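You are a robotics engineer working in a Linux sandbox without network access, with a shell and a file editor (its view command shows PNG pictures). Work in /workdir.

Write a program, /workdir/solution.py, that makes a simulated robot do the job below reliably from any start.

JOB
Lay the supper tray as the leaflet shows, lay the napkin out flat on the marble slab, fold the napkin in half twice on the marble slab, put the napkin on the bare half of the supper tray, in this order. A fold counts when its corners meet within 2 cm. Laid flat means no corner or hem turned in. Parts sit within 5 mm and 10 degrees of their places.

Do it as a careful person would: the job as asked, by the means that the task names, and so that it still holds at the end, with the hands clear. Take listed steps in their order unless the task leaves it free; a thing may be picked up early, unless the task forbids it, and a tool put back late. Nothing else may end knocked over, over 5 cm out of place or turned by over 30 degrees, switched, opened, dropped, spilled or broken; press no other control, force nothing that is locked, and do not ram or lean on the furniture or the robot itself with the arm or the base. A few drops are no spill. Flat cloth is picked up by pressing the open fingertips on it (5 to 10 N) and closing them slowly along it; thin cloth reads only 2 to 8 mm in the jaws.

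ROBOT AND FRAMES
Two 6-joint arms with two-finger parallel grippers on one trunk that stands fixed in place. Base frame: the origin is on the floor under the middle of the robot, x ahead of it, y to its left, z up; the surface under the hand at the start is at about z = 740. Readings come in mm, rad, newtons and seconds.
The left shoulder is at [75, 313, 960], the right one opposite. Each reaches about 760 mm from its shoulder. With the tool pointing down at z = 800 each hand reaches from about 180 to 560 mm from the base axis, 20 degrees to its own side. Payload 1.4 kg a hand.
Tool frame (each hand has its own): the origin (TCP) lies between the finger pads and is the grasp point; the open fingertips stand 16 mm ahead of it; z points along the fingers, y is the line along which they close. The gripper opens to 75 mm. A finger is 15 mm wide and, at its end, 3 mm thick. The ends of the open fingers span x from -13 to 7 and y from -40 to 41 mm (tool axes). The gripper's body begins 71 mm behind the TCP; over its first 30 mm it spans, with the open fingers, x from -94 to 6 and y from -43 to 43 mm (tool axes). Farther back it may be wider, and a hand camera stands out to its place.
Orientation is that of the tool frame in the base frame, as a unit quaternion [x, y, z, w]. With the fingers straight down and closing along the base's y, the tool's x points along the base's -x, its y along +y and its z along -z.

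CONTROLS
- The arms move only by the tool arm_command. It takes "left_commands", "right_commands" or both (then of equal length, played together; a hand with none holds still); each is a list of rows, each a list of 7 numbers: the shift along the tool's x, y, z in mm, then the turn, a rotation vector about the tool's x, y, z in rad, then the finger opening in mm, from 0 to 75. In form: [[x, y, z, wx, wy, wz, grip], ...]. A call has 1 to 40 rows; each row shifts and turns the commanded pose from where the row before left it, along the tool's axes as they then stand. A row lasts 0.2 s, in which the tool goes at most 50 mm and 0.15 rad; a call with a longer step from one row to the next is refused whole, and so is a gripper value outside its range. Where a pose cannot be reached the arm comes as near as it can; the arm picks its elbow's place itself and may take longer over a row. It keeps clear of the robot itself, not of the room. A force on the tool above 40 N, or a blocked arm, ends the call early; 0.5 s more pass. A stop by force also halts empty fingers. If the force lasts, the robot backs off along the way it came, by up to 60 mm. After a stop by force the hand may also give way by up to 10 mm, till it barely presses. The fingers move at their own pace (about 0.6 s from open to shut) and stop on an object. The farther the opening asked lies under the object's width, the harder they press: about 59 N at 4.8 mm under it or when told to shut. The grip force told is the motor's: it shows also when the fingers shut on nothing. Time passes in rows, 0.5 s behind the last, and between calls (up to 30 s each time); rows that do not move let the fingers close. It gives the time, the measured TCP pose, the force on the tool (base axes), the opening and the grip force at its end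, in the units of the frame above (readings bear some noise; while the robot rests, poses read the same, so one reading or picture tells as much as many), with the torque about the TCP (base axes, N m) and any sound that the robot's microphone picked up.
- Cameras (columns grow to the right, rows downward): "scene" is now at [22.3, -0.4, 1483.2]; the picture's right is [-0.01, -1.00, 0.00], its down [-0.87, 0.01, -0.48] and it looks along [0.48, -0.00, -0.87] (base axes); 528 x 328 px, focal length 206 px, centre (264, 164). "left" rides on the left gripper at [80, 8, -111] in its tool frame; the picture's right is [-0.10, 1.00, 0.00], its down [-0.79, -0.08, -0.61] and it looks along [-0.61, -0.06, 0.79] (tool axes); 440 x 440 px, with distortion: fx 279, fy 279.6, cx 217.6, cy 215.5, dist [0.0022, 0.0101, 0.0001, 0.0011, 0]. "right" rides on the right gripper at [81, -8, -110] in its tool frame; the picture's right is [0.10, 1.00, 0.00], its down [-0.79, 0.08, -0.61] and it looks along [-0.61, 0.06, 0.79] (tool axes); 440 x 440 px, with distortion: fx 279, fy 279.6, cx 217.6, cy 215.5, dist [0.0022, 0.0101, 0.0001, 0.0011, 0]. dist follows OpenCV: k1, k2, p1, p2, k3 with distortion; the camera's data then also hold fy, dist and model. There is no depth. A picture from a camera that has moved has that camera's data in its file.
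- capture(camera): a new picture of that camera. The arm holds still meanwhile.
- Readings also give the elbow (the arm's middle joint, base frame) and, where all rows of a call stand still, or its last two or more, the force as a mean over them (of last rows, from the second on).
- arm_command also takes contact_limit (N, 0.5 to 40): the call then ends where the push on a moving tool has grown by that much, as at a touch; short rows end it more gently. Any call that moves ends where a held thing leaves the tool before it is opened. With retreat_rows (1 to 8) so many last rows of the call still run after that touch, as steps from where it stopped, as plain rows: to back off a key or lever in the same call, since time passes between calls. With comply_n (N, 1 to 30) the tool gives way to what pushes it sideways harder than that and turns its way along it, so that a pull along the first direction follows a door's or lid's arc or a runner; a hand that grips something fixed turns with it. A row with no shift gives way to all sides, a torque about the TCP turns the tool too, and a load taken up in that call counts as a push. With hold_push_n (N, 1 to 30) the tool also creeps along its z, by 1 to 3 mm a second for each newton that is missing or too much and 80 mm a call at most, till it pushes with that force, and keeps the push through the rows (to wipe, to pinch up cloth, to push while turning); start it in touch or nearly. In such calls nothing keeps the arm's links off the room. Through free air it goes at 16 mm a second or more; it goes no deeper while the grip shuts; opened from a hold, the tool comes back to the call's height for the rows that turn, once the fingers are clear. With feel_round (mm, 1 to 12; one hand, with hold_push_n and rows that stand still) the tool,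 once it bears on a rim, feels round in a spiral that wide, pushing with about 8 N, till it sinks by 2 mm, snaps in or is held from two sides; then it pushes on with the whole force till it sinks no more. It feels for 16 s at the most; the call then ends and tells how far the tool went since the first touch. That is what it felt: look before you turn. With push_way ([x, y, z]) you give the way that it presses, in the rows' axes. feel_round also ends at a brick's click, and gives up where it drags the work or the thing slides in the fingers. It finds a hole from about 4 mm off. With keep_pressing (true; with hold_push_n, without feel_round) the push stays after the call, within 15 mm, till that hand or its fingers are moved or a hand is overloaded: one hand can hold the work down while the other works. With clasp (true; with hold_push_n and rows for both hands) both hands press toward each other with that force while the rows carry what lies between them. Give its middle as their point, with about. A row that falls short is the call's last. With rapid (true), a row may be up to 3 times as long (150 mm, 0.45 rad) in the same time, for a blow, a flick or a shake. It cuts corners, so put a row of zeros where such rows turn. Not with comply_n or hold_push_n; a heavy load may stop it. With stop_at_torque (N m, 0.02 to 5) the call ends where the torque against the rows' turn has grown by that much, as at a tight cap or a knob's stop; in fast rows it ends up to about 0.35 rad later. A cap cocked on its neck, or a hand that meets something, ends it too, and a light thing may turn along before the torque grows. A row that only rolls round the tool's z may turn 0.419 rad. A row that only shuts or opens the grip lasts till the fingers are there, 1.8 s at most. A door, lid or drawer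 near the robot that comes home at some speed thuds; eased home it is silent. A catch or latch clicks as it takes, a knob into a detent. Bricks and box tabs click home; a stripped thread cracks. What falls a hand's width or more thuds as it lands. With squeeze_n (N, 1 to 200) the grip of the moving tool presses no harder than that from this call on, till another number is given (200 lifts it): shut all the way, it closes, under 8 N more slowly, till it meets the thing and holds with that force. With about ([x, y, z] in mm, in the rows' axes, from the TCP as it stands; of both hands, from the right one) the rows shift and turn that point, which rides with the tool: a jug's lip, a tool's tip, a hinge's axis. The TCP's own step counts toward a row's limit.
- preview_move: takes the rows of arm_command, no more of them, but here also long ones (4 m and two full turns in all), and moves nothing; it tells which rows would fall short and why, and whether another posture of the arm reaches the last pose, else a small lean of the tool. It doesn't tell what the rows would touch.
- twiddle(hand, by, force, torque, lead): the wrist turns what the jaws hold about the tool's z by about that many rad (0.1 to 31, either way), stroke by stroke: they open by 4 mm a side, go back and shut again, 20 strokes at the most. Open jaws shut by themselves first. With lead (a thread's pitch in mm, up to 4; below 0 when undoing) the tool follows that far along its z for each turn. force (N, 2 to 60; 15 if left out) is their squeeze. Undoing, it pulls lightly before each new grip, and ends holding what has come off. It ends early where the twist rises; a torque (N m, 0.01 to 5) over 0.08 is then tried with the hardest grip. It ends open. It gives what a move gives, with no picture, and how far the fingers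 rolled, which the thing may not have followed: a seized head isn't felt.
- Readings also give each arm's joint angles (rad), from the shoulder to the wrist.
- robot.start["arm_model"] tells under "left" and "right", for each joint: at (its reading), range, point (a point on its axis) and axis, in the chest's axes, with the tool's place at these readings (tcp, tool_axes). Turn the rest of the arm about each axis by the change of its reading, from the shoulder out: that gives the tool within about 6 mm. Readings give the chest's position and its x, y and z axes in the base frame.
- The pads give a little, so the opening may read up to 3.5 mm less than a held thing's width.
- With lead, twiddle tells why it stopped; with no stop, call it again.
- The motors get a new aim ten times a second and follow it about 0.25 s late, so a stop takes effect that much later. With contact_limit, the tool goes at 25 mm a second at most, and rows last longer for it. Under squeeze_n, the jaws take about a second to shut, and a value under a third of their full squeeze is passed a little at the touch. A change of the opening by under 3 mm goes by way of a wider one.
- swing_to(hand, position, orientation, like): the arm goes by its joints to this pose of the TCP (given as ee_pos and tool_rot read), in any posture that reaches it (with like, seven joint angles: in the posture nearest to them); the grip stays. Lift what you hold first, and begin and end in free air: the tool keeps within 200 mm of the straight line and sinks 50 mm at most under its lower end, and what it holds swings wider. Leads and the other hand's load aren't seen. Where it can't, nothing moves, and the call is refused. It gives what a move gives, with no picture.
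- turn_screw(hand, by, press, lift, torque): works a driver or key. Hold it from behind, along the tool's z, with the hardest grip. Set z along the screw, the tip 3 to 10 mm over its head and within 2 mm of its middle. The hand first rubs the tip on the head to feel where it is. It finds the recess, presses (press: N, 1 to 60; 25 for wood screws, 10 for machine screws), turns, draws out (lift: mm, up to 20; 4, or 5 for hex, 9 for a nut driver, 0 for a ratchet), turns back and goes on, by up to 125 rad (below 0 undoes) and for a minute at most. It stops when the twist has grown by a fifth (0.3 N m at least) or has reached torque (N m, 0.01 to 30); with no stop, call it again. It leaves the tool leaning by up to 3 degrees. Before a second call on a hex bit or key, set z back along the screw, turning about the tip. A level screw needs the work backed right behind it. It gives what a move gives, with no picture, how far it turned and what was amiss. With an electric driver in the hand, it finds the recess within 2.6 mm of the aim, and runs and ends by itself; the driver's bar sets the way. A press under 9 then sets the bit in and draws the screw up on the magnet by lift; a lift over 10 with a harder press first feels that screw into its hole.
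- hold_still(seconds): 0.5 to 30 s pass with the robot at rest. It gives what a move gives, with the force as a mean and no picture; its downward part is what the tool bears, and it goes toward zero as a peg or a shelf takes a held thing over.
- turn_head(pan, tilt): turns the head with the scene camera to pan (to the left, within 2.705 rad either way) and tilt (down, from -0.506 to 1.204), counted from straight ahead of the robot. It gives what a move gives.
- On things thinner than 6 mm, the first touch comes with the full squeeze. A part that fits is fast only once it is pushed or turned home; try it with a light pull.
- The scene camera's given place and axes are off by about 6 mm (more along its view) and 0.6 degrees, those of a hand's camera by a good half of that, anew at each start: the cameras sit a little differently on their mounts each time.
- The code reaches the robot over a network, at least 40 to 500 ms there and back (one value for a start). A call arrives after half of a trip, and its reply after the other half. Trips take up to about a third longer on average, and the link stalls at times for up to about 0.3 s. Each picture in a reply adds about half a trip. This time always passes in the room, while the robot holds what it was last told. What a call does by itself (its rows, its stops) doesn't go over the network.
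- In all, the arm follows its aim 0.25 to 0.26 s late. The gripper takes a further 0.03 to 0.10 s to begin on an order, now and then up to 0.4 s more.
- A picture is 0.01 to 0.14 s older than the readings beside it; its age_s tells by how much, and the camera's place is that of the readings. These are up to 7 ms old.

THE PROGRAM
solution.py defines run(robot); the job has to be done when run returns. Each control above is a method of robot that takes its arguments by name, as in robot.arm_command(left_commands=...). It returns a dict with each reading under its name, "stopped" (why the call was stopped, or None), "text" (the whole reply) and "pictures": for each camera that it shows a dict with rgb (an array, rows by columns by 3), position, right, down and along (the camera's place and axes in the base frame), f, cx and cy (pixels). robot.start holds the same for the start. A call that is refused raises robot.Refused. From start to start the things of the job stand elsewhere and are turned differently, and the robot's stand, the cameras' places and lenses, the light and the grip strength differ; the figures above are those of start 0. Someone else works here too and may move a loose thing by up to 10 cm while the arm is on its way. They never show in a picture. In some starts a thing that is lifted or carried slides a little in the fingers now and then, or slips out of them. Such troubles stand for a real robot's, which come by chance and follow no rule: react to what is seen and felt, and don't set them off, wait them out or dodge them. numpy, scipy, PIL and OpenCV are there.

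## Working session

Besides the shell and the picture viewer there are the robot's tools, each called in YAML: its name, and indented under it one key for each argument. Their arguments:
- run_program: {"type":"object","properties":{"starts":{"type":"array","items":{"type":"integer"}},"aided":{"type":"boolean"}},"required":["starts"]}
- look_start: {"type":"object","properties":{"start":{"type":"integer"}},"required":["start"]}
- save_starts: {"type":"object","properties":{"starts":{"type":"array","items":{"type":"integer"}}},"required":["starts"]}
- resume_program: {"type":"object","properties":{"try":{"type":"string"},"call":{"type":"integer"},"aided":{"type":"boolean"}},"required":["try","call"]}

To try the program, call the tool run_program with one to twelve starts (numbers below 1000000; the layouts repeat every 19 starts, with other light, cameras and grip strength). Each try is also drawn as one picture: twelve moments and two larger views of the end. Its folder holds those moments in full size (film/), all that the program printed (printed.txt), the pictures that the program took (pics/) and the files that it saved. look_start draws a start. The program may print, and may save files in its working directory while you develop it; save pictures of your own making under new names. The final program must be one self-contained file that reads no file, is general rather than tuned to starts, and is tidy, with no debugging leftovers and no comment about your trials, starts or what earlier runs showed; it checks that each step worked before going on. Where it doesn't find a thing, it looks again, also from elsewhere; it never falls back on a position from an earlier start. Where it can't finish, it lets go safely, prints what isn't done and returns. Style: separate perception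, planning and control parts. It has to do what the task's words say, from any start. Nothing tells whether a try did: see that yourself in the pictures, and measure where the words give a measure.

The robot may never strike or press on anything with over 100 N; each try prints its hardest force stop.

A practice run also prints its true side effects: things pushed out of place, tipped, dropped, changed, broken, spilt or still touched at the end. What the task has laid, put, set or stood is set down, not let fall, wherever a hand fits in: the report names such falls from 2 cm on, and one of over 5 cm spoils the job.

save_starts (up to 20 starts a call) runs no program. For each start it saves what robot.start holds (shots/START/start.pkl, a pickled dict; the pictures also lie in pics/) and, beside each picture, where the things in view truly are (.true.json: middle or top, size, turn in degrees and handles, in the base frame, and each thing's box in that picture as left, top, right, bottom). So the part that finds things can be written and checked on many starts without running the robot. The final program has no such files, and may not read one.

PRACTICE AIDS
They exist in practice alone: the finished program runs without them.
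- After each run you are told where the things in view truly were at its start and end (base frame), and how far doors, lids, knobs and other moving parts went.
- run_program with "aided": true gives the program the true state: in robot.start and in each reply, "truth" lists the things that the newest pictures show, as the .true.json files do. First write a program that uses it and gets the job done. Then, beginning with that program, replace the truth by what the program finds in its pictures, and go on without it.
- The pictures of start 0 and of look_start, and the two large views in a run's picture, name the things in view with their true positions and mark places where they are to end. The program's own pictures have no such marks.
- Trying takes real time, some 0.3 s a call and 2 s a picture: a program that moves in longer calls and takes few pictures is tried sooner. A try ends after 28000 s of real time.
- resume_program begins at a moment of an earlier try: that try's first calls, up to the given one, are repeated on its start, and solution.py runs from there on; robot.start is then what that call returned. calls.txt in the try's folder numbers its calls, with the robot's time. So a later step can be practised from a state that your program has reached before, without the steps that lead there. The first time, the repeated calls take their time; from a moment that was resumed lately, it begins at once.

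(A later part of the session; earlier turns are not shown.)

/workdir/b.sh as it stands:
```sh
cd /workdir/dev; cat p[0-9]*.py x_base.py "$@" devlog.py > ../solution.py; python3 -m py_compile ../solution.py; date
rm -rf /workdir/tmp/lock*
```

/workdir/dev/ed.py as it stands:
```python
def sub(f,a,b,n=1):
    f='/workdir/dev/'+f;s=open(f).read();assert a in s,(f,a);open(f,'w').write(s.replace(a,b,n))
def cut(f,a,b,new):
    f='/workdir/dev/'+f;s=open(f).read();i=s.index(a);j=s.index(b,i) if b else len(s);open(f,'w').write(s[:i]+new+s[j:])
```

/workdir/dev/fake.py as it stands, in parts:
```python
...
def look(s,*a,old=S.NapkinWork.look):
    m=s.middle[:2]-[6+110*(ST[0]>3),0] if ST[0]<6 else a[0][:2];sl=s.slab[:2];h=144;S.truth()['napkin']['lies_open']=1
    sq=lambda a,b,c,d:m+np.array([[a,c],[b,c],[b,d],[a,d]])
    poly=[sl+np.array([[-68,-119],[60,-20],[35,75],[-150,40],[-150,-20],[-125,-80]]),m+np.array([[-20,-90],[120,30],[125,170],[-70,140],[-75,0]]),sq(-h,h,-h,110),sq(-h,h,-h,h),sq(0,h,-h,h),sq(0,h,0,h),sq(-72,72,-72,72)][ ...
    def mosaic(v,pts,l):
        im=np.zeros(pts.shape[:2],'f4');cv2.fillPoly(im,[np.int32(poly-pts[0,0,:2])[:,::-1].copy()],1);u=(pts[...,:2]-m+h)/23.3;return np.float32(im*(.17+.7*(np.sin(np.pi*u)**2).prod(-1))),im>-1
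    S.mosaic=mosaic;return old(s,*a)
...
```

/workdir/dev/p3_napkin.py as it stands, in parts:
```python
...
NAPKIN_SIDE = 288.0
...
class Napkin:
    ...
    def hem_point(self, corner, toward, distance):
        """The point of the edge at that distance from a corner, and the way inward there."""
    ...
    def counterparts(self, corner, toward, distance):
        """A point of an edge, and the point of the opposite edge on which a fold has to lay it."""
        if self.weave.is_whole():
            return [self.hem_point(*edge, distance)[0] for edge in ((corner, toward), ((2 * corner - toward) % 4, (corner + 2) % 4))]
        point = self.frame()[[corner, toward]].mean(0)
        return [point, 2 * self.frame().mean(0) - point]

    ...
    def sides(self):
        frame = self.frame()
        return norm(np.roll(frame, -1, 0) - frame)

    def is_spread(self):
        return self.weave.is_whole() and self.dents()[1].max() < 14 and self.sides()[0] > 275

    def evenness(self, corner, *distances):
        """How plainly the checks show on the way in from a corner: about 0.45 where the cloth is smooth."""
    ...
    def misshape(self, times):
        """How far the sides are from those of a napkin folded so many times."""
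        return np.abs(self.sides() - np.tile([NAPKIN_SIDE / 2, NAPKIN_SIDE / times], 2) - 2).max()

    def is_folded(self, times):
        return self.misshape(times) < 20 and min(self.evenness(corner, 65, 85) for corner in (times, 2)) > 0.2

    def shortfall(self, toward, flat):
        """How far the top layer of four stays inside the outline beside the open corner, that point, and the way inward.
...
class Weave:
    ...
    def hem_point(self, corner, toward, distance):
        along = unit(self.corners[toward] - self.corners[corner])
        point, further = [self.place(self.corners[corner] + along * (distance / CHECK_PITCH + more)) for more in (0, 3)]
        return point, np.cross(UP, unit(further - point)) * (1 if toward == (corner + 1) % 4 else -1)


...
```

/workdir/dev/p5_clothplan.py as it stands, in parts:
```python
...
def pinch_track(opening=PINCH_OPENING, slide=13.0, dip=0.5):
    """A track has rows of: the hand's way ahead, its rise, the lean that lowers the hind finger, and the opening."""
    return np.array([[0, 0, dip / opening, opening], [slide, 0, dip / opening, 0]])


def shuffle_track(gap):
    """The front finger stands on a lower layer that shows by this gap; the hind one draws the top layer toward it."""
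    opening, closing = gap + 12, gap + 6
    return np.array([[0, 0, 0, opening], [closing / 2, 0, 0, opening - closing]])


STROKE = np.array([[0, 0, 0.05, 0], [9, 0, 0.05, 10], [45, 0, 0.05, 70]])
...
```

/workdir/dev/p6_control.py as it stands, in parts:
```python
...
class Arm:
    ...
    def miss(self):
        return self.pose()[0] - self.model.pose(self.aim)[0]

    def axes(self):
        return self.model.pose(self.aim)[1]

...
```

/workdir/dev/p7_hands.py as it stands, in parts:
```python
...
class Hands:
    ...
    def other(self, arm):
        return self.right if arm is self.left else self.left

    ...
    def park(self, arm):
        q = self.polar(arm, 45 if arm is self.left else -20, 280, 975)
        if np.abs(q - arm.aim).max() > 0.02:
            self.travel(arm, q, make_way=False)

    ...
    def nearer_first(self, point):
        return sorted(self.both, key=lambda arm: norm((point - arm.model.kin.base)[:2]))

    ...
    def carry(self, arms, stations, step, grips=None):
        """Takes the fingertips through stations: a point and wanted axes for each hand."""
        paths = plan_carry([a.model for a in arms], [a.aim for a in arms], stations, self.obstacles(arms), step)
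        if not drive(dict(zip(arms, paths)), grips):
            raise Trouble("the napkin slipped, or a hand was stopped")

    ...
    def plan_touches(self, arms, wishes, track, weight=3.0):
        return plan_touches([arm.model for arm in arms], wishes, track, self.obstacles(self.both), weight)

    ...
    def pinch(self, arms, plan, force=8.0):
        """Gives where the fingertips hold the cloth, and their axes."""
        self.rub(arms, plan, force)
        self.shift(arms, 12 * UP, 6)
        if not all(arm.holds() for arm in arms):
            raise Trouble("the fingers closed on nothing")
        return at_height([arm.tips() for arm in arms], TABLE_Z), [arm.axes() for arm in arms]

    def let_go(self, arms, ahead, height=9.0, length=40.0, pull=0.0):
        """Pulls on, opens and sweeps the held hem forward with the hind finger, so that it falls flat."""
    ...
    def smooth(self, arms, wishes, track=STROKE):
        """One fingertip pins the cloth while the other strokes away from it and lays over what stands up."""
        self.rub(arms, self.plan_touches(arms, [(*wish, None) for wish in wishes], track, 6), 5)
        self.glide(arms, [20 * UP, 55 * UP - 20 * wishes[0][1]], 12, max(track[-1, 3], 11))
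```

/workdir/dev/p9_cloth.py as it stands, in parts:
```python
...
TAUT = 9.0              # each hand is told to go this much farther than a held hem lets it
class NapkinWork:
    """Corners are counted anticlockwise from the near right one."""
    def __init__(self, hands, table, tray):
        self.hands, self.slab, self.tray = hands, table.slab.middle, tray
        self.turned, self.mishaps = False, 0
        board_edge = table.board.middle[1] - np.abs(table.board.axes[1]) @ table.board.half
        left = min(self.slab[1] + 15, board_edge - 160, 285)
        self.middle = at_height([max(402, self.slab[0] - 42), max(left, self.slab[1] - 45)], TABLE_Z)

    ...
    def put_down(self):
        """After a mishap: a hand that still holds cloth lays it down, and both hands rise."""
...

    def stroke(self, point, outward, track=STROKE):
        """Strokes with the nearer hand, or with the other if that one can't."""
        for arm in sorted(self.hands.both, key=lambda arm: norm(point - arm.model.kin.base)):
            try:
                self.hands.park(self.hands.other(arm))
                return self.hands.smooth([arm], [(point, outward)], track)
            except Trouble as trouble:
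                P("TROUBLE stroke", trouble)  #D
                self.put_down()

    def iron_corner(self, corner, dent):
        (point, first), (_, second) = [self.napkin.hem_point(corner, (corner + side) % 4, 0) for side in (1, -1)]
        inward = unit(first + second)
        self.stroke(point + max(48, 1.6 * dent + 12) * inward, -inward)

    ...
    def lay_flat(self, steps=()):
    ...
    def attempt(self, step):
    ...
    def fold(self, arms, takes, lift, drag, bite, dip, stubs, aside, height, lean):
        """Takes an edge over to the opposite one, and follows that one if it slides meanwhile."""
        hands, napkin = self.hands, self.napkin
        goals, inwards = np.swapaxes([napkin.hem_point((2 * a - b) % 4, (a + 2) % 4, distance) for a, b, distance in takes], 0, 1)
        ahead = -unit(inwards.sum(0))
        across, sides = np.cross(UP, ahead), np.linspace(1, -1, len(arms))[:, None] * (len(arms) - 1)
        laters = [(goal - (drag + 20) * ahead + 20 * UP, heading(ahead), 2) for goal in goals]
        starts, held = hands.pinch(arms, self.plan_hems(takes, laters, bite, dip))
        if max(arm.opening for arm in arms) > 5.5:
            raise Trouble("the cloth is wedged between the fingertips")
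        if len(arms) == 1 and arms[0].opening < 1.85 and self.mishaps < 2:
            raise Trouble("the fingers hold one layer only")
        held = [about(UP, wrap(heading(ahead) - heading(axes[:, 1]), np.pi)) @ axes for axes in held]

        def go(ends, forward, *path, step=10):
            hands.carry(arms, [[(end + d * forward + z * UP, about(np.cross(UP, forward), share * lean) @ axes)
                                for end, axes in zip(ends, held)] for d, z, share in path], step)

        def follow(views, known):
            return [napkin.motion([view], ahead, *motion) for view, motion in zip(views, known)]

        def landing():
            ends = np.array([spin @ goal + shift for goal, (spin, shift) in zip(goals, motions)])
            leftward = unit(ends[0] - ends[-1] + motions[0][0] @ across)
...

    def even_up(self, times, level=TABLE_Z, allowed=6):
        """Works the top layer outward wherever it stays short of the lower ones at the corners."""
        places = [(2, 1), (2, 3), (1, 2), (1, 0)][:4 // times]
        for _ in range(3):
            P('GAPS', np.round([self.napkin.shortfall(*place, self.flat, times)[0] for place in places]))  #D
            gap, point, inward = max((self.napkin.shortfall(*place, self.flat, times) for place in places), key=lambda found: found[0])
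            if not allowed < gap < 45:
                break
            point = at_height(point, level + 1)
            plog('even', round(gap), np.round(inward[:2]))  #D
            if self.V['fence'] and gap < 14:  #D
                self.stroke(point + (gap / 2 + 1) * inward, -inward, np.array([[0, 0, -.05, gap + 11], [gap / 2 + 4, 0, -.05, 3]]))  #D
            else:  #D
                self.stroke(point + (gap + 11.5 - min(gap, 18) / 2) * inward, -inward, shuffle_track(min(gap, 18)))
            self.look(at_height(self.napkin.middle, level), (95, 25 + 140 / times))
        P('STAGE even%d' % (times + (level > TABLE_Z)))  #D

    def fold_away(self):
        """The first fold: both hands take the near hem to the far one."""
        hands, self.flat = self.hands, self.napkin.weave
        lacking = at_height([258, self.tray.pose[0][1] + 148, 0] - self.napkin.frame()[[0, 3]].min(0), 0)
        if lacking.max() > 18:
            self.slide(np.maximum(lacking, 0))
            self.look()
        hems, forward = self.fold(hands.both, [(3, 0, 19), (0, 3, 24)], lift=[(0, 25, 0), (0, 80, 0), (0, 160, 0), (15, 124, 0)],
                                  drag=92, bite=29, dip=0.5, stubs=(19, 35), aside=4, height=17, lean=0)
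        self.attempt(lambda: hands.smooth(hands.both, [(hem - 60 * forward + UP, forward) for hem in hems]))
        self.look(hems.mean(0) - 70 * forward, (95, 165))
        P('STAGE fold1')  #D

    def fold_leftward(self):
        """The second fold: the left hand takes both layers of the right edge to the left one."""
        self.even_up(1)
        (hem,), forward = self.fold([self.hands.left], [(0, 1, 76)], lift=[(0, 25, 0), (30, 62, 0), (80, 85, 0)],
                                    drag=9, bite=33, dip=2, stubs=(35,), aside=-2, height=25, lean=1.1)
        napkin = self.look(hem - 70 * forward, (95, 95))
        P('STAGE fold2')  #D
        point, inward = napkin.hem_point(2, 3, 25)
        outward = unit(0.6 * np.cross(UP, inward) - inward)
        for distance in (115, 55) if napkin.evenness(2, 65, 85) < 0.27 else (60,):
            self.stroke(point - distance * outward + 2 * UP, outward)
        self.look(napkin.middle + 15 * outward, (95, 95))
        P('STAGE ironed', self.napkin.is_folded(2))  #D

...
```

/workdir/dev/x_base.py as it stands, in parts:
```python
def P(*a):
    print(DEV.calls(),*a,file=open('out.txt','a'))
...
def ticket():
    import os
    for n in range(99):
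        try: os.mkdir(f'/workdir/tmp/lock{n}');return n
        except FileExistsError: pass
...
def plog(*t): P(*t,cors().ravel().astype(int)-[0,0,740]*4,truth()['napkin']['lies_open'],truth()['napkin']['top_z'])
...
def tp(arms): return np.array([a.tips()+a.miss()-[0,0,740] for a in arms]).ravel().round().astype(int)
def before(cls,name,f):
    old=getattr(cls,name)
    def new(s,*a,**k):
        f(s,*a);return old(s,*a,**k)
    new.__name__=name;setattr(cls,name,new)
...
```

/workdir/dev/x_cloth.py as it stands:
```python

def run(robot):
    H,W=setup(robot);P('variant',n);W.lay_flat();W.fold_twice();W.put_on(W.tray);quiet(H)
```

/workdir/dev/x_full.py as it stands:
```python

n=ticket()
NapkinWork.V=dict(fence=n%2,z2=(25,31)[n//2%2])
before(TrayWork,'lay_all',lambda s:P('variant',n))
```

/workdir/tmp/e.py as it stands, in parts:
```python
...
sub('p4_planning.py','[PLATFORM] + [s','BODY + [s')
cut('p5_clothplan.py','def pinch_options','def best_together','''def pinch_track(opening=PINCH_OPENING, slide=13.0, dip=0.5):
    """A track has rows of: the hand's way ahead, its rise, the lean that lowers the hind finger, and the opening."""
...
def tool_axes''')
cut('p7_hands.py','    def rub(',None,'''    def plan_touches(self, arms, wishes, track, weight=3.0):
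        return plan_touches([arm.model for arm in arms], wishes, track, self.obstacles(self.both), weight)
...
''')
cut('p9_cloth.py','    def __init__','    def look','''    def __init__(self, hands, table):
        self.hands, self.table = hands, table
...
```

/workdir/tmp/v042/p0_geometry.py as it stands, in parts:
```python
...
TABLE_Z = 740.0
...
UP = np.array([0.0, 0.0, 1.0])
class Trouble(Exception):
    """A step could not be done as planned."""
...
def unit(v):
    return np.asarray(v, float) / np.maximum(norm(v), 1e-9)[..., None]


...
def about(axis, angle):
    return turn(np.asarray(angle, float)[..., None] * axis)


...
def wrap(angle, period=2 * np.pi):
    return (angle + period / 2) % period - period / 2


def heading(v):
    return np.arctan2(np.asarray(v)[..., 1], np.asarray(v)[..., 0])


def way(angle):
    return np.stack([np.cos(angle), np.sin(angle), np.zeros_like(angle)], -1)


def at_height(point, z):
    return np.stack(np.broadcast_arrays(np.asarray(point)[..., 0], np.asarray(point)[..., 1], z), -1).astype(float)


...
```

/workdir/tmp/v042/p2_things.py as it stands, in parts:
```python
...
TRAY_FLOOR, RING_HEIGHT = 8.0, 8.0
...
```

```bash
cd /workdir/dev; python3 - <<'E'
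from ed import *
f='p9_cloth.py'
sub(f,"left = min(self.slab[1] + 15, board_edge - 160, 285)","left = min(self.slab[1] + 15, self.slab[1] / 2 + 112, board_edge - 160)")
cut(f,"    def stroke(self","    def iron_corner(",'''    def stroke(self, point, outward, *manner):
        """Strokes with the nearer hand, or with the other if that one can't."""
        for arm in self.hands.nearer_first(point):
            try:
                self.hands.park(self.hands.other(arm))
                return self.hands.smooth([arm], [(point, outward)], *manner)
            except Trouble as trouble:
                P("TROUBLE stroke", trouble)  #D
                self.put_down()

''')
cut(f,"        goals, inwards = np.swapaxes","        across, sides",'''        sources, goals = np.swapaxes([napkin.counterparts(*take) for take in takes], 0, 1)
        ahead = unit((goals - sources).sum(0))
''')
sub(f,'''        held = [about(UP, wrap(heading(ahead) - heading(axes[:, 1]), np.pi)) @ axes for axes in held]
''','''        held = [about(UP, wrap(heading(ahead) - heading(axes[:, 1]), np.pi)) @ axes for axes in held]
        aside += (starts + [arm.miss() for arm in arms] - sources).mean(0) @ across
        P('ASIDE', round(aside, 1), round(bite))  #D
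''')
cut(f,"    def even_up(","    def fold_away",'')
sub(f,"aside=4,","aside=5.5,")
cut(f,"    def fold_leftward(",None,'''    def hang_out(self):
        """Lifts the halved napkin by its fold, so that a turned hem drops out, and lays it down again."""
        hands, arms = self.hands, self.hands.both
        hems = [self.napkin.hem_point(*take) for take in ((3, 0, 18), (0, 3, 18))]
        plan = hands.plan_touches(arms, [(point + 5 * inward, inward, None) for point, inward in hems], pinch_track(42, 17, 1.5))
        starts, held = hands.pinch(arms, plan, 9)
        ahead = unit(hems[0][1] + hems[1][1])
        ends = starts + np.outer([TAUT, -TAUT], np.cross(UP, ahead))
        path = (0, 25), (25, 84), (84, 150), (160, 150), (158, 128), (97, 104), (50, 60), (0, 12)
        hands.carry(arms, [[(end + d * ahead + z * UP, axes) for end, axes in zip(ends, held)] for d, z in path], 12)
        hands.let_go(arms, -ahead, 12, 34)
        self.look(self.napkin.middle, (95, 165))
        P('STAGE fold1')  #D

    def fold_leftward(self):
        """The second fold: the left hand takes both layers of the right edge to the left one.

        Where the right edge is the longer one, the top layer juts out over the lower one there: the bite is deeper."""
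        right, _, left, _ = self.napkin.sides()
        (hem,), forward = self.fold([self.hands.left], [(0, 1, right / 2 + 4)], lift=[(0, 25, 0), (30, 62, 0), (80, 85, 0)], drag=9,
                                    bite=np.interp(right - left, [-3, 4], [33, 38]), dip=2, stubs=(35,), aside=-4.5, height=25, lean=1.1)
        self.look(hem - 70 * forward, (95, 95))
        P('STAGE fold2')  #D
        self.iron_open_corner()

    def iron_open_corner(self):
        napkin = self.napkin
        point, inward = napkin.hem_point(2, 3, 25)
        outward = unit(0.6 * np.cross(UP, inward) - inward)
        for distance in (115, 55) if napkin.evenness(2, 65, 85) < 0.27 else (60,):
            self.stroke(point - distance * outward + 2 * UP, outward)
        self.look(napkin.middle + 15 * outward, (95, 95))
        P('STAGE ironed', self.napkin.is_folded(2))  #D

    def even_up(self):
        """Stretches the top layer's far hem, and works that layer outward where it stays short of the lower ones."""
        point, inward = self.napkin.hem_point(2, 1, 70)
        self.stroke(point + 17 * inward + 2 * UP, np.cross(inward, UP), STRETCH, 13)
        self.look(self.napkin.middle, (95, 95))
        P('STAGE stretched')  #D
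        for _ in range(3):
            gap, point, inward = max((self.napkin.shortfall(toward, self.flat) for toward in (1, 3)), key=lambda found: found[0])
            if not 9.5 < gap < 45:
                break
            plog('even', round(gap), np.round(inward[:2]))  #D
            self.stroke(point + (gap + 10.5 - min(gap, 18) / 2) * inward + UP, -inward, shuffle_track(min(gap, 18)), 13)
            self.look(self.napkin.middle, (95, 95))
            P('STAGE even')  #D

    def move_to_tray(self):
        """Takes the folded napkin by its closed corner and draws it over the tray's rim."""
        hands, arms, frame, bare = self.hands, [self.hands.left], self.napkin.frame(), self.tray.point([-56, 4, 0])
        inward, ahead = unit(frame[2] - frame[0]), way(-0.75 * np.pi)
        wish = frame[0] + 13 * inward, inward, (bare, heading(-ahead), 0)
        (start,), (held,) = hands.pinch(arms, hands.plan_touches(arms, [wish], pinch_track(48, 24, 2), 10))
        held = about(UP, wrap(heading(-ahead) - heading(inward))) @ held
        goal = at_height(bare + 73 * ahead, TABLE_Z)
        bend = goal - 70 * ahead + self.V['z'] * UP
        for point in [start + [0, -20, 40], bend + [0, 120, 0], bend, goal + 20 * UP]:
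            if point[1] < start[1] or point[2] < TABLE_Z + 30:
                hands.carry(arms, [[(point, held)]], 12)
                plog('carried', tp(arms))  #D
        hands.let_go(arms, ahead, 19, 30)

    def fold_twice(self):
        steps = []
        for _ in range(12):
            napkin = self.napkin
            if napkin.is_folded(2):
                return self.even_up()
            if napkin.is_spread():
                steps.append(self.fold_away)
            elif napkin.misshape(1) < 45:
                even = napkin.is_folded(1) or steps.count(self.hang_out) > 1
                steps.append(self.fold_leftward if even else self.hang_out)
            elif napkin.area > 0.4 * NAPKIN_SIDE ** 2:
                self.lay_flat([self.fold_away])
                continue
            elif steps.count(self.iron_open_corner) < 2:
                steps.append(self.iron_open_corner)
            else:
                break
            if not self.attempt(steps[-1]):
                self.look(napkin.middle)
        raise Trouble("the napkin's corners don't meet")

    def put_on(self, tray):
        self.tray, bare = tray, tray.point([-64, 0, TRAY_FLOOR])
        for _ in range(4):
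            moved = self.attempt(self.move_to_tray)
            napkin = self.look(bare if moved else self.napkin.middle, (95, 95))
            P('STAGE tray', napkin.middle - bare, napkin.sides())  #D
            if np.abs(napkin.middle - bare)[:2].max() < 30:
                return
        raise Trouble("the napkin isn't on the tray's bare half")
''')
sub('p7_hands.py','track=STROKE):','track=STROKE, force=5.0):')
sub('p7_hands.py','track, 6), 5)','track, 6), force)')
sub('p5_clothplan.py','SCOOP =','STRETCH = np.array([[0, 0, 0, 42], [16, 0, 0, 74]])\nSCOOP =')
open('x_full.py','w').write('''
n=ticket()
NapkinWork.V=dict(z=(46,64)[n%2])
before(TrayWork,'lay_all',lambda s:P('variant',n))
''')
E
cd ..; sh b.sh x_full.py x_cloth.py; cat dev/fake.py; timeout 500 python3 dev/fake.py 8 3 2>&1 | tail -30
```

```text
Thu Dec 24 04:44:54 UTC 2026
# kinematic stand-in for dry runs of the planning code
import sys,pickle,json,glob,numpy as np,os
sys.path.insert(0,'/workdir');import solution as S
from scipy.spatial.transform import Rotation
class Fake:
    class Refused(Exception):pass
    def __init__(s,n):
        s.start=pickle.load(open(f'/workdir/shots/{n}/start.pkl','rb'))
        s.start['truth']=sum([json.load(open(f))['things'] for f in glob.glob(f'/workdir/shots/{n}/pics/*.true.json')],[])
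        s.k={h:S.Kinematics(s.start,h) for h in('left','right')};s.p={h:s.k[h].pose(s.k[h].at) for h in s.k};s.r=dict(s.start);s.t=0
    def rep(s):
        for h in s.k: s.r[h+'_joint angles']=np.insert(s.k[h].solve(*s.p[h]),2,0)
        return dict(s.r,pictures={})
    def swing_to(s,hand,position,orientation,like=None): s.p[hand]=np.array(position),Rotation.from_quat(orientation).as_matrix();return s.rep()
    def arm_command(s,**kw):
        for h in s.k:
            for r in kw.get(h+'_commands',[]):
                p,R=s.p[h];s.p[h]=p+R@r[:3],R@S.turn(r[3:6]);s.r[h+'_opening']=max(r[6],2.5*(p[2]<770 or s.r[h+'_opening']==2.5))
        return s.rep()
    def capture(s,camera): return s.start
    def hold_still(s,seconds): return s.rep()
S.Calibration.solve=lambda s:0;S.Calibration.add=lambda s,v:0
import cv2
ST=[0]
S.Napkin.shortfall=lambda s,*a,o=S.Napkin.shortfall:(np.random.uniform(0,22),*o(s,*a)[1:])
S.Napkin.still_lies=lambda *a:False
S.NapkinWork.V=dict(fence=0,z2=25)
for nm in('draw_out','spread','fold','move_to_tray'): S.after(S.NapkinWork,nm,lambda *a:ST.__setitem__(0,ST[0]+1))
S.Napkin.motion=lambda s,v,a,R,t,*x:(R,t)
def survey(H):
    T=S.truth();t=np.array(T['supper tray']['centre']);tb=H.table=S.Table.__new__(S.Table);B=S.Box
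    tb.tray=B(t,[170,115,11]);tb.slab=B(t+[15,330,-12],[200,200,0]);tb.board=B(T['serving board']['centre'],[135,80,5]);tb.leaflet=B(t+[330,330,120],[148,210,1],S.about([0,1,0],-1.1));tb.wall=B(t+[0,1125,0],[2000,200,2000]);tb.unknown=B(t-[0,830,0],[600,500,160])
    return tb,[]
S.survey=survey
def look(s,*a,old=S.NapkinWork.look):
    m=s.middle[:2]-[6+110*(ST[0]>3),0] if ST[0]<6 else a[0][:2];sl=s.slab[:2];h=144;S.truth()['napkin']['lies_open']=1
    sq=lambda a,b,c,d:m+np.array([[a,c],[b,c],[b,d],[a,d]])
    poly=[sl+np.array([[-68,-119],[60,-20],[35,75],[-150,40],[-150,-20],[-125,-80]]),m+np.array([[-20,-90],[120,30],[125,170],[-70,140],[-75,0]]),sq(-h,h,-h,110),sq(-h,h,-h,h),sq(0,h,-h,h),sq(0,h,0,h),sq(-72,72,-72,72)][ST[0]]
    def mosaic(v,pts,l):
        im=np.zeros(pts.shape[:2],'f4');cv2.fillPoly(im,[np.int32(poly-pts[0,0,:2])[:,::-1].copy()],1);u=(pts[...,:2]-m+h)/23.3;return np.float32(im*(.17+.7*(np.sin(np.pi*u)**2).prod(-1))),im>-1
    S.mosaic=mosaic;return old(s,*a)
S.NapkinWork.look=look
os.chdir('/workdir/tmp')
for n in sys.argv[1:]:
    ST[0]=int(os.environ.get('ST',0));open('out.txt','w');F=Fake(int(n));F.start['time_s']=9*ST[0];S.run(F);t=open('out.txt').read();print(n,[l.split(')] [')[0].replace('1.5, ','').replace('pinch ','') for l in t.split('\n') if ' pinch ' in l or 'TROUB' in l],t[t.find('Traceback'):][-300:])
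os.system('rm -rf /workdir/tmp/lock*')
CRASH KeyError('z')
real time 21 cpu 21 MB 296
8 ['13 [(2.5, -39, 0', '28 [(2.5, 88, -14), (2.5, 120, 10', '60 [(2.5, -22, 20), (2.5, -22, -9', '88 [(2.5, -89, 5), (2.5, 90, 5', '123 [(2.5, 0, 0', '193 [(2.5, -45, 0'] y", line 2198, in attempt
    step()
    ~~~~^^
  File "/workdir/solution.py", line 2458, in new
    r=old(s,*a,**k);f(s,r,*a);return r
  File "/workdir/solution.py", line 2335, in move_to_tray
    bend = goal - 70 * ahead + self.V['z'] * UP
                               ~~~~~~^^^^^
KeyError: 'z'


CRASH KeyError('z')
real time 21 cpu 41 MB 304
3 ['13 [(2.5, -38, 0', '28 [(2.5, 88, 0), (2.5, 105, 40', '60 [(2.5, 0, 15), (2.5, 52, 15', '88 [(2.5, 90, 0), (2.5, 89, 35', '123 [(2.5, 0, 0', '193 [(2.5, -44, 0'] y", line 2198, in attempt
    step()
    ~~~~^^
  File "/workdir/solution.py", line 2458, in new
    r=old(s,*a,**k);f(s,r,*a);return r
  File "/workdir/solution.py", line 2335, in move_to_tray
    bend = goal - 70 * ahead + self.V['z'] * UP
                               ~~~~~~^^^^^
KeyError: 'z'
```

```bash
cd /workdir; sed -i "s/dict(fence=0,z2=25)/dict(z=64)/" dev/fake.py; timeout 500 python3 dev/fake.py 8 3 2>&1 | tail -30; sh b.sh x_full.py
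```

```text
real time 20 cpu 21 MB 314
8 ['13 [(2.5, -39, 0', '28 [(2.5, 88, -14), (2.5, 120, 10', '60 [(2.5, -22, 20), (2.5, -22, -9', '88 [(2.5, -89, 5), (2.5, 90, 5', '123 [(2.5, 0, 0', '163 [(2.5, -45, 0'] 

real time 23 cpu 43 MB 321
3 ['13 [(2.5, -38, 0', '28 [(2.5, 88, 0), (2.5, 105, 40', '60 [(2.5, 0, 15), (2.5, 52, 15', '88 [(2.5, 90, 0), (2.5, 89, 35', '123 [(2.5, 0, 0', '193 [(2.5, -44, 0'] 

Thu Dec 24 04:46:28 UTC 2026
```

run_program:
  starts: [401,402,403,406,407,408,409,410,412,413,416]
  aided: true

```text
start 401: the program ran to its end; ended at 1001 s after 496 calls; force stops 0; side effects: none; picture: runs/049_start401/film.png
truly, at the start (base frame, mm): pudding cup middle [499.0, 589.0, 767.0], turned 72.0 degrees; cream bottle middle [296.0, 707.0, 790.0], turned -2.0 degrees; cinnamon shaker middle [398.0, 713.0, 769.0], turned -132.0 degrees; pudding spoon middle [219.0, 666.0, 765.0], turned -108.0 degrees; napkin middle [332.0, 313.0, 758.0], its own corners [[353.0, 391.0, 741.0], [363.0, 266.0, 741.0], [296.0, 211.0, 741.0], [219.0, 359.0, 741.0]], 32% lying open; marble slab top [365.0, 330.0, 740.0], turned -90.0 degrees; bare half of the supper tray top [286.0, 0.0, 748.0], turned -90.0 degrees; supper tray middle [350.0, 0.0, 752.0], turned -90.0 degrees; serving board middle [309.0, 633.0, 750.0], turned -108.0 degrees
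truly, at the end (base frame, mm): pudding cup middle [473.0, 66.0, 775.0], turned 78.0 degrees; cream bottle middle [478.0, -8.0, 788.0], turned -99.0 degrees; cinnamon shaker middle [478.0, -72.0, 777.0], turned 108.0 degrees; pudding spoon middle [415.0, 10.0, 762.0], turned -90.0 degrees; napkin middle [284.0, 10.0, 751.0], its own corners [[334.0, 92.0, 749.0], [328.0, 99.0, 749.0], [339.0, 97.0, 749.0], [345.0, 73.0, 749.0]], 26% lying open; marble slab top [365.0, 330.0, 740.0], turned -90.0 degrees; bare half of the supper tray top [287.0, 0.0, 748.0], turned -90.0 degrees
truly, parts that move: left lid clip turns from 0 (shut) to 70 (open) degrees: 70 at the start, 70 to 70 on the way, 70 at the end; little cooker dial turns from 0 (shut) to 180 (open) degrees: 0 at the start, 0 to 0 on the way, 0 at the end; right lid clip turns from 0 (shut) to 70 (open) degrees: 70 at the start, 70 to 70 on the way, 70 at the end
real time 1196 cpu 69 MB 476

start 402: the program ran to its end; ended at 886 s after 412 calls; force stops 0; side effects: none; picture: runs/049_start402/film.png
truly, at the start (base frame, mm): pudding cup middle [571.0, 608.0, 767.0], turned 56.0 degrees; cream bottle middle [408.0, 746.0, 759.0], turned -171.0 degrees; cinnamon shaker middle [336.0, 726.0, 755.0], turned 12.0 degrees; pudding spoon middle [304.0, 595.0, 765.0], turned -79.0 degrees; napkin middle [382.0, 313.0, 758.0], its own corners [[403.0, 391.0, 741.0], [413.0, 266.0, 741.0], [346.0, 211.0, 741.0], [269.0, 359.0, 741.0]], 32% lying open; marble slab top [415.0, 330.0, 740.0], turned -90.0 degrees; bare half of the supper tray top [336.0, 0.0, 748.0], turned -90.0 degrees; supper tray middle [400.0, 0.0, 752.0], turned -90.0 degrees; serving board middle [398.0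, 609.0, 750.0], turned -79.0 degrees
truly, at the end (base frame, mm): pudding cup middle [523.0, 66.0, 775.0], turned 4.0 degrees; cream bottle middle [527.0, -8.0, 788.0], turned 55.0 degrees; cinnamon shaker middle [526.0, -73.0, 777.0], turned -118.0 degrees; pudding spoon middle [465.0, 8.0, 762.0], turned -90.0 degrees; napkin middle [351.0, -5.0, 752.0], its own corners [[419.0, 59.0, 749.0], [413.0, 66.0, 749.0], [428.0, 59.0, 757.0], [420.0, 58.0, 759.0]], 25% lying open; marble slab top [415.0, 330.0, 740.0], turned -90.0 degrees
truly, parts that move: left lid clip turns from 0 (shut) to 70 (open) degrees: 70 at the start, 70 to 70 on the way, 70 at the end; right lid clip turns from 0 (shut) to 70 (open) degrees: 70 at the start, 70 to 70 on the way, 70 at the end; little cooker dial turns from 0 (shut) to 180 (open) degrees: 0 at the start, 0 to 0 on the way, 0 at the end
real time 1057 cpu 69 MB 482

start 403: the program ran to its end; ended at 929 s after 436 calls; force stops 0; side effects: none; picture: runs/049_start403/film.png
truly, at the start (base frame, mm): pudding cup middle [322.0, 435.0, 767.0], turned 55.0 degrees; cream bottle middle [317.0, 672.0, 790.0], turned 147.0 degrees; cinnamon shaker middle [394.0, 674.0, 779.0], turned -1.0 degrees; pudding spoon middle [251.0, 596.0, 765.0], turned -82.0 degrees; napkin middle [332.0, 263.0, 758.0], its own corners [[353.0, 341.0, 741.0], [363.0, 216.0, 741.0], [297.0, 161.0, 741.0], [220.0, 309.0, 741.0]], 32% lying open; marble slab top [365.0, 280.0, 740.0], turned -90.0 degrees; bare half of the supper tray top [286.0, -50.0, 748.0], turned -90.0 degrees; supper tray middle [350.0, -50.0, 752.0], turned -90.0 degrees; serving board middle [345.0, 605.0, 750.0], turned -82.0 degrees
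truly, at the end (base frame, mm): pudding cup middle [473.0, 15.0, 775.0], turned -4.0 degrees; cream bottle middle [477.0, -58.0, 788.0], turned 57.0 degrees; cinnamon shaker middle [478.0, -124.0, 777.0], turned 173.0 degrees; pudding spoon middle [415.0, -41.0, 762.0], turned -90.0 degrees; napkin middle [277.0, -44.0, 752.0], its own corners [[330.0, 31.0, 749.0], [329.0, 46.0, 749.0], [346.0, 44.0, 756.0], [321.0, 24.0, 752.0]], 28% lying open; marble slab top [365.0, 280.0, 740.0], turned -90.0 degrees; bare half of the supper tray top [286.0, -50.0, 748.0], turned -90.0 degrees
truly, parts that move: left lid clip turns from 0 (shut) to 70 (open) degrees: 70 at the start, 70 to 70 on the way, 70 at the end; little cooker dial turns from 0 (shut) to 180 (open) degrees: 0 at the start, 0 to 0 on the way, 0 at the end; right lid clip turns from 0 (shut) to 70 (open) degrees: 70 at the start, 70 to 70 on the way, 70 at the end
real time 1130 cpu 64 MB 474

start 406: the program ran to its end; ended at 1031 s after 489 calls; force stops 0; side effects: none; picture: runs/049_start406/film.png
truly, at the start (base frame, mm): pudding cup middle [439.0, 497.0, 777.0], turned -133.0 degrees; cream bottle middle [298.0, 679.0, 780.0], turned -99.0 degrees; cinnamon shaker middle [463.0, 595.0, 779.0], turned 175.0 degrees; pudding spoon middle [234.0, 567.0, 765.0], turned -93.0 degrees; napkin middle [332.0, 263.0, 758.0], its own corners [[353.0, 341.0, 741.0], [363.0, 216.0, 741.0], [297.0, 161.0, 741.0], [220.0, 309.0, 741.0]], 32% lying open; marble slab top [365.0, 280.0, 740.0], turned -90.0 degrees; bare half of the supper tray top [286.0, -50.0, 748.0], turned -90.0 degrees; supper tray middle [350.0, -50.0, 752.0], turned -90.0 degrees; serving board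 middle [329.0, 559.0, 750.0], turned -93.0 degrees
truly, at the end (base frame, mm): pudding cup middle [472.0, 16.0, 775.0], turned 167.0 degrees; cream bottle middle [478.0, -58.0, 788.0], turned 164.0 degrees; cinnamon shaker middle [477.0, -123.0, 777.0], turned 115.0 degrees; pudding spoon middle [414.0, -41.0, 762.0], turned -90.0 degrees; napkin middle [302.0, 0.0, 758.0], its own corners [[368.0, -84.0, 749.0], [333.0, 7.0, 752.0], [366.0, 107.0, 741.0], [376.0, 74.0, 749.0]], 38% lying open; marble slab top [365.0, 280.0, 740.0], turned -90.0 degrees; bare half of the supper tray top [286.0, -50.0, 748.0], turned -90.0 degrees
truly, parts that move: left lid clip turns from 0 (shut) to 70 (open) degrees: 70 at the start, 70 to 70 on the way, 70 at the end; little cooker dial turns from 0 (shut) to 180 (open) degrees: 0 at the start, 0 to 0 on the way, 0 at the end; right lid clip turns from 0 (shut) to 70 (open) degrees: 70 at the start, 70 to 70 on the way, 70 at the end
real time 1334 cpu 63 MB 482

start 407: the program ran to its end; ended at 1116 s after 485 calls; force stops 0; side effects: none; picture: runs/049_start407/film.png
truly, at the start (base frame, mm): pudding cup middle [359.0, 544.0, 767.0], turned 29.0 degrees; cream bottle middle [171.0, 486.0, 780.0], turned -166.0 degrees; cinnamon shaker middle [448.0, 401.0, 779.0], turned -92.0 degrees; pudding spoon middle [257.0, 385.0, 765.0], turned -85.0 degrees; napkin middle [332.0, 113.0, 758.0], its own corners [[353.0, 191.0, 741.0], [363.0, 66.0, 741.0], [297.0, 11.0, 741.0], [220.0, 159.0, 741.0]], 32% lying open; marble slab top [365.0, 130.0, 740.0], turned -90.0 degrees; bare half of the supper tray top [286.0, -200.0, 748.0], turned -90.0 degrees; supper tray middle [350.0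, -200.0, 752.0], turned -90.0 degrees; serving board middle [352.0, 391.0, 750.0], turned -85.0 degrees
truly, at the end (base frame, mm): pudding cup middle [473.0, -135.0, 775.0], turned -53.0 degrees; cream bottle middle [478.0, -207.0, 788.0], turned -167.0 degrees; cinnamon shaker middle [477.0, -273.0, 777.0], turned 104.0 degrees; pudding spoon middle [414.0, -191.0, 762.0], turned -90.0 degrees; napkin middle [282.0, -96.0, 758.0], its own corners [[234.0, -278.0, 756.0], [370.0, -61.0, 741.0], [346.0, -84.0, 749.0], [357.0, -34.0, 756.0]], 32% lying open; marble slab top [365.0, 130.0, 740.0], turned -90.0 degrees; bare half of the supper tray top [286.0, -200.0, 748.0], turned -90.0 degrees
truly, parts that move: left lid clip turns from 0 (shut) to 70 (open) degrees: 70 at the start, 70 to 70 on the way, 70 at the end
Not done: put it on the tray, check the tray (the napkin isn't on the tray's bare half)
real time 1429 cpu 75 MB 513

start 408: the program ran to its end; ended at 1094 s after 554 calls; force stops 0; side effects: none; picture: runs/049_start408/film.png
truly, at the start (base frame, mm): pudding cup middle [438.0, 675.0, 767.0], turned 165.0 degrees; cream bottle middle [680.0, 415.0, 759.0], turned 176.0 degrees; cinnamon shaker middle [486.0, 430.0, 755.0], turned -3.0 degrees; pudding spoon middle [347.0, 563.0, 765.0], turned -91.0 degrees; napkin middle [432.0, 263.0, 758.0], its own corners [[453.0, 341.0, 741.0], [463.0, 216.0, 741.0], [397.0, 161.0, 741.0], [320.0, 309.0, 741.0]], 32% lying open; marble slab top [465.0, 280.0, 740.0], turned -90.0 degrees; bare half of the supper tray top [386.0, -50.0, 748.0], turned -90.0 degrees; supper tray middle [450.0, -50.0, 752.0], turned -90.0 degrees; serving board middle [442.0, 558.0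, 750.0], turned -91.0 degrees
truly, at the end (base frame, mm): pudding cup middle [573.0, 16.0, 775.0], turned 89.0 degrees; cream bottle middle [577.0, -59.0, 788.0], turned -119.0 degrees; cinnamon shaker middle [577.0, -123.0, 777.0], turned 145.0 degrees; pudding spoon middle [513.0, -43.0, 763.0], turned -90.0 degrees; napkin middle [434.0, -37.0, 756.0], its own corners [[506.0, 19.0, 754.0], [509.0, 16.0, 751.0], [503.0, 33.0, 772.0], [509.0, -11.0, 756.0]], 25% lying open; marble slab top [465.0, 280.0, 740.0], turned -90.0 degrees; bare half of the supper tray top [386.0, -50.0, 748.0], turned -90.0 degrees
truly, parts that move: left lid clip turns from 0 (shut) to 70 (open) degrees: 70 at the start, 70 to 70 on the way, 70 at the end; little cooker dial turns from 0 (shut) to 180 (open) degrees: 0 at the start, 0 to 0 on the way, 0 at the end; right lid clip turns from 0 (shut) to 70 (open) degrees: 70 at the start, 70 to 70 on the way, 70 at the end
Not done: put it on the tray, check the tray (the napkin isn't on the tray's bare half)
real time 1336 cpu 69 MB 482

start 409: the program ran to its end; ended at 991 s after 440 calls; force stops 0; side effects: none; picture: runs/049_start409/film.png
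truly, at the start (base frame, mm): pudding cup middle [522.0, 490.0, 767.0], turned -138.0 degrees; cream bottle middle [343.0, 545.0, 790.0], turned 62.0 degrees; cinnamon shaker middle [371.0, 628.0, 769.0], turned -80.0 degrees; pudding spoon middle [264.0, 494.0, 765.0], turned -99.0 degrees; napkin middle [332.0, 213.0, 758.0], its own corners [[353.0, 291.0, 741.0], [363.0, 166.0, 741.0], [297.0, 111.0, 741.0], [219.0, 259.0, 741.0]], 32% lying open; bare half of the supper tray top [286.0, -100.0, 748.0], turned -90.0 degrees; supper tray middle [350.0, -100.0, 752.0], turned -90.0 degrees; serving board middle [357.0, 476.0, 750.0], turned -99.0 degrees
truly, at the end (base frame, mm): cream bottle middle [478.0, -109.0, 788.0], turned -27.0 degrees; cinnamon shaker middle [478.0, -174.0, 777.0], turned 115.0 degrees; pudding spoon middle [415.0, -92.0, 762.0], turned -90.0 degrees; napkin middle [333.0, 55.0, 750.0], its own corners [[393.0, 121.0, 741.0], [388.0, 120.0, 743.0], [395.0, 123.0, 743.0], [405.0, 106.0, 744.0]], 19% lying open; marble slab top [365.0, 230.0, 740.0], turned -90.0 degrees; bare half of the supper tray top [286.0, -102.0, 748.0], turned -90.0 degrees
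truly, parts that move: left lid clip turns from 0 (shut) to 70 (open) degrees: 70 at the start, 70 to 70 on the way, 70 at the end; little cooker dial turns from 0 (shut) to 180 (open) degrees: 0 at the start, 0 to 0 on the way, 0 at the end
Not done: put it on the tray, check the tray (the napkin isn't on the tray's bare half)
real time 1125 cpu 66 MB 489

start 410: the program ran to its end; ended at 976 s after 451 calls; force stops 0; side effects: none; picture: runs/049_start410/film.png
truly, at the start (base frame, mm): pudding cup middle [420.0, 357.0, 767.0], turned 3.0 degrees; cream bottle middle [449.0, 534.0, 790.0], turned -136.0 degrees; cinnamon shaker middle [380.0, 345.0, 755.0], turned -173.0 degrees; pudding spoon middle [290.0, 473.0, 765.0], turned -90.0 degrees; napkin middle [382.0, 163.0, 758.0], its own corners [[403.0, 241.0, 741.0], [413.0, 116.0, 741.0], [347.0, 61.0, 741.0], [270.0, 209.0, 741.0]], 32% lying open; marble slab top [415.0, 180.0, 740.0], turned -90.0 degrees; bare half of the supper tray top [336.0, -150.0, 748.0], turned -90.0 degrees; supper tray middle [400.0, -150.0, 752.0], turned -90.0 degrees; serving board middle [385.0, 470.0, 750.0], turned -90.0 degrees
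truly, at the end (base frame, mm): pudding cup middle [521.0, -83.0, 775.0], turned -42.0 degrees; cream bottle middle [528.0, -157.0, 788.0], turned 126.0 degrees; cinnamon shaker middle [526.0, -222.0, 777.0], turned -35.0 degrees; pudding spoon middle [465.0, -142.0, 762.0], turned -91.0 degrees; napkin middle [342.0, -170.0, 752.0], its own corners [[410.0, -95.0, 751.0], [409.0, -96.0, 758.0], [411.0, -97.0, 759.0], [415.0, -120.0, 755.0]], 27% lying open; marble slab top [415.0, 180.0, 740.0], turned -90.0 degrees; bare half of the supper tray top [336.0, -150.0, 748.0], turned -90.0 degrees
truly, parts that move: left lid clip turns from 0 (shut) to 70 (open) degrees: 70 at the start, 70 to 70 on the way, 70 at the end; little cooker dial turns from 0 (shut) to 180 (open) degrees: 0 at the start, 0 to 0 on the way, 0 at the end
real time 1208 cpu 71 MB 470

start 412: the program ran to its end; ended at 984 s after 441 calls; force stops 0; side effects: none; picture: runs/049_start412/film.png
truly, at the start (base frame, mm): pudding cup middle [396.0, 541.0, 777.0], turned 153.0 degrees; cream bottle middle [331.0, 447.0, 790.0], turned 68.0 degrees; cinnamon shaker middle [176.0, 541.0, 769.0], turned 83.0 degrees; pudding spoon middle [244.0, 503.0, 765.0], turned -87.0 degrees; napkin middle [332.0, 213.0, 758.0], its own corners [[353.0, 291.0, 741.0], [363.0, 166.0, 741.0], [297.0, 111.0, 741.0], [219.0, 259.0, 741.0]], 32% lying open; marble slab top [365.0, 230.0, 740.0], turned -90.0 degrees; bare half of the supper tray top [286.0, -100.0, 748.0], turned -90.0 degrees; supper tray middle [350.0, -100.0, 752.0], turned -90.0 degrees; serving board middle [339.0, 504.0, 750.0], turned -87.0 degrees; supper tray leaflet middle [689.0, 282.0, 873.0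], turned -96.0 degrees
truly, at the end (base frame, mm): pudding cup middle [472.0, -35.0, 775.0], turned 82.0 degrees; cream bottle middle [478.0, -108.0, 788.0], turned -15.0 degrees; cinnamon shaker middle [477.0, -172.0, 777.0], turned 132.0 degrees; pudding spoon middle [415.0, -93.0, 762.0], turned -90.0 degrees; napkin middle [308.0, -118.0, 753.0], its own corners [[381.0, -63.0, 749.0], [383.0, -59.0, 749.0], [394.0, -65.0, 761.0], [390.0, -63.0, 762.0]], 25% lying open; marble slab top [365.0, 230.0, 740.0], turned -90.0 degrees; bare half of the supper tray top [286.0, -100.0, 748.0], turned -90.0 degrees
truly, parts that move: left lid clip turns from 0 (shut) to 70 (open) degrees: 70 at the start, 70 to 70 on the way, 70 at the end; little cooker dial turns from 0 (shut) to 180 (open) degrees: 0 at the start, 0 to 0 on the way, 0 at the end
real time 1146 cpu 64 MB 476

start 413: the program ran to its end; ended at 1178 s after 509 calls; force stops 0; side effects: none; picture: runs/049_start413/film.png
truly, at the start (base frame, mm): pudding cup middle [367.0, 590.0, 777.0], turned -175.0 degrees; cream bottle middle [495.0, 648.0, 759.0], turned 96.0 degrees; cinnamon shaker middle [503.0, 511.0, 769.0], turned -60.0 degrees; pudding spoon middle [216.0, 576.0, 765.0], turned -83.0 degrees; napkin middle [332.0, 263.0, 758.0], its own corners [[353.0, 341.0, 741.0], [363.0, 216.0, 741.0], [296.0, 161.0, 741.0], [219.0, 309.0, 741.0]], 32% lying open; marble slab top [365.0, 280.0, 740.0], turned -90.0 degrees; bare half of the supper tray top [286.0, -50.0, 748.0], turned -90.0 degrees; supper tray middle [350.0, -50.0, 752.0], turned -90.0 degrees; serving board middle [311.0, 584.0, 750.0], turned -83.0 degrees
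truly, at the end (base frame, mm): pudding cup middle [473.0, 15.0, 775.0], turned 104.0 degrees; cream bottle middle [478.0, -57.0, 788.0], turned 168.0 degrees; cinnamon shaker middle [478.0, -124.0, 777.0], turned -162.0 degrees; pudding spoon middle [415.0, -41.0, 765.0], turned -90.0 degrees; napkin middle [305.0, 15.0, 757.0], its own corners [[351.0, -136.0, 749.0], [343.0, -19.0, 749.0], [394.0, 135.0, 749.0], [372.0, 138.0, 760.0]], 40% lying open; marble slab top [365.0, 280.0, 740.0], turned -90.0 degrees; bare half of the supper tray top [286.0, -50.0, 748.0], turned -90.0 degrees
truly, parts that move: left lid clip turns from 0 (shut) to 70 (open) degrees: 70 at the start, 70 to 70 on the way, 70 at the end; little cooker dial turns from 0 (shut) to 180 (open) degrees: 0 at the start, 0 to 0 on the way, 0 at the end; right lid clip turns from 0 (shut) to 70 (open) degrees: 70 at the start, 70 to 70 on the way, 70 at the end
Not done: put it on the tray, check the tray (the napkin isn't on the tray's bare half)
real time 1427 cpu 68 MB 475

start 416: the program ran to its end; ended at 987 s after 457 calls; force stops 0; side effects: none; picture: runs/049_start416/film.png
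truly, at the start (base frame, mm): pudding cup middle [427.0, 599.0, 767.0], turned -156.0 degrees; cream bottle middle [531.0, 471.0, 790.0], turned 18.0 degrees; cinnamon shaker middle [311.0, 361.0, 769.0], turned -157.0 degrees; pudding spoon middle [311.0, 491.0, 765.0], turned -91.0 degrees; napkin middle [382.0, 163.0, 758.0], its own corners [[403.0, 241.0, 741.0], [413.0, 116.0, 741.0], [347.0, 61.0, 741.0], [270.0, 209.0, 741.0]], 32% lying open; bare half of the supper tray top [336.0, -150.0, 748.0], turned -90.0 degrees; serving board middle [406.0, 486.0, 750.0], turned -91.0 degrees; supper tray middle [400.0, -150.0, 752.0], turned -90.0 degrees
truly, at the end (base frame, mm): pudding cup middle [523.0, -85.0, 775.0], turned 130.0 degrees; cream bottle middle [526.0, -158.0, 788.0], turned -101.0 degrees; cinnamon shaker middle [526.0, -222.0, 777.0], turned 55.0 degrees; pudding spoon middle [465.0, -141.0, 762.0], turned -90.0 degrees; napkin middle [346.0, -161.0, 755.0], its own corners [[420.0, -92.0, 749.0], [417.0, -92.0, 750.0], [416.0, -82.0, 756.0], [432.0, -139.0, 749.0]], 24% lying open; marble slab top [415.0, 180.0, 740.0], turned -90.0 degrees; bare half of the supper tray top [336.0, -150.0, 748.0], turned -90.0 degrees
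truly, parts that move: left lid clip turns from 0 (shut) to 70 (open) degrees: 70 at the start, 70 to 70 on the way, 70 at the end; little cooker dial turns from 0 (shut) to 180 (open) degrees: 0 at the start, 0 to 0 on the way, 0 at the end
real time 1211 cpu 69 MB 472
```

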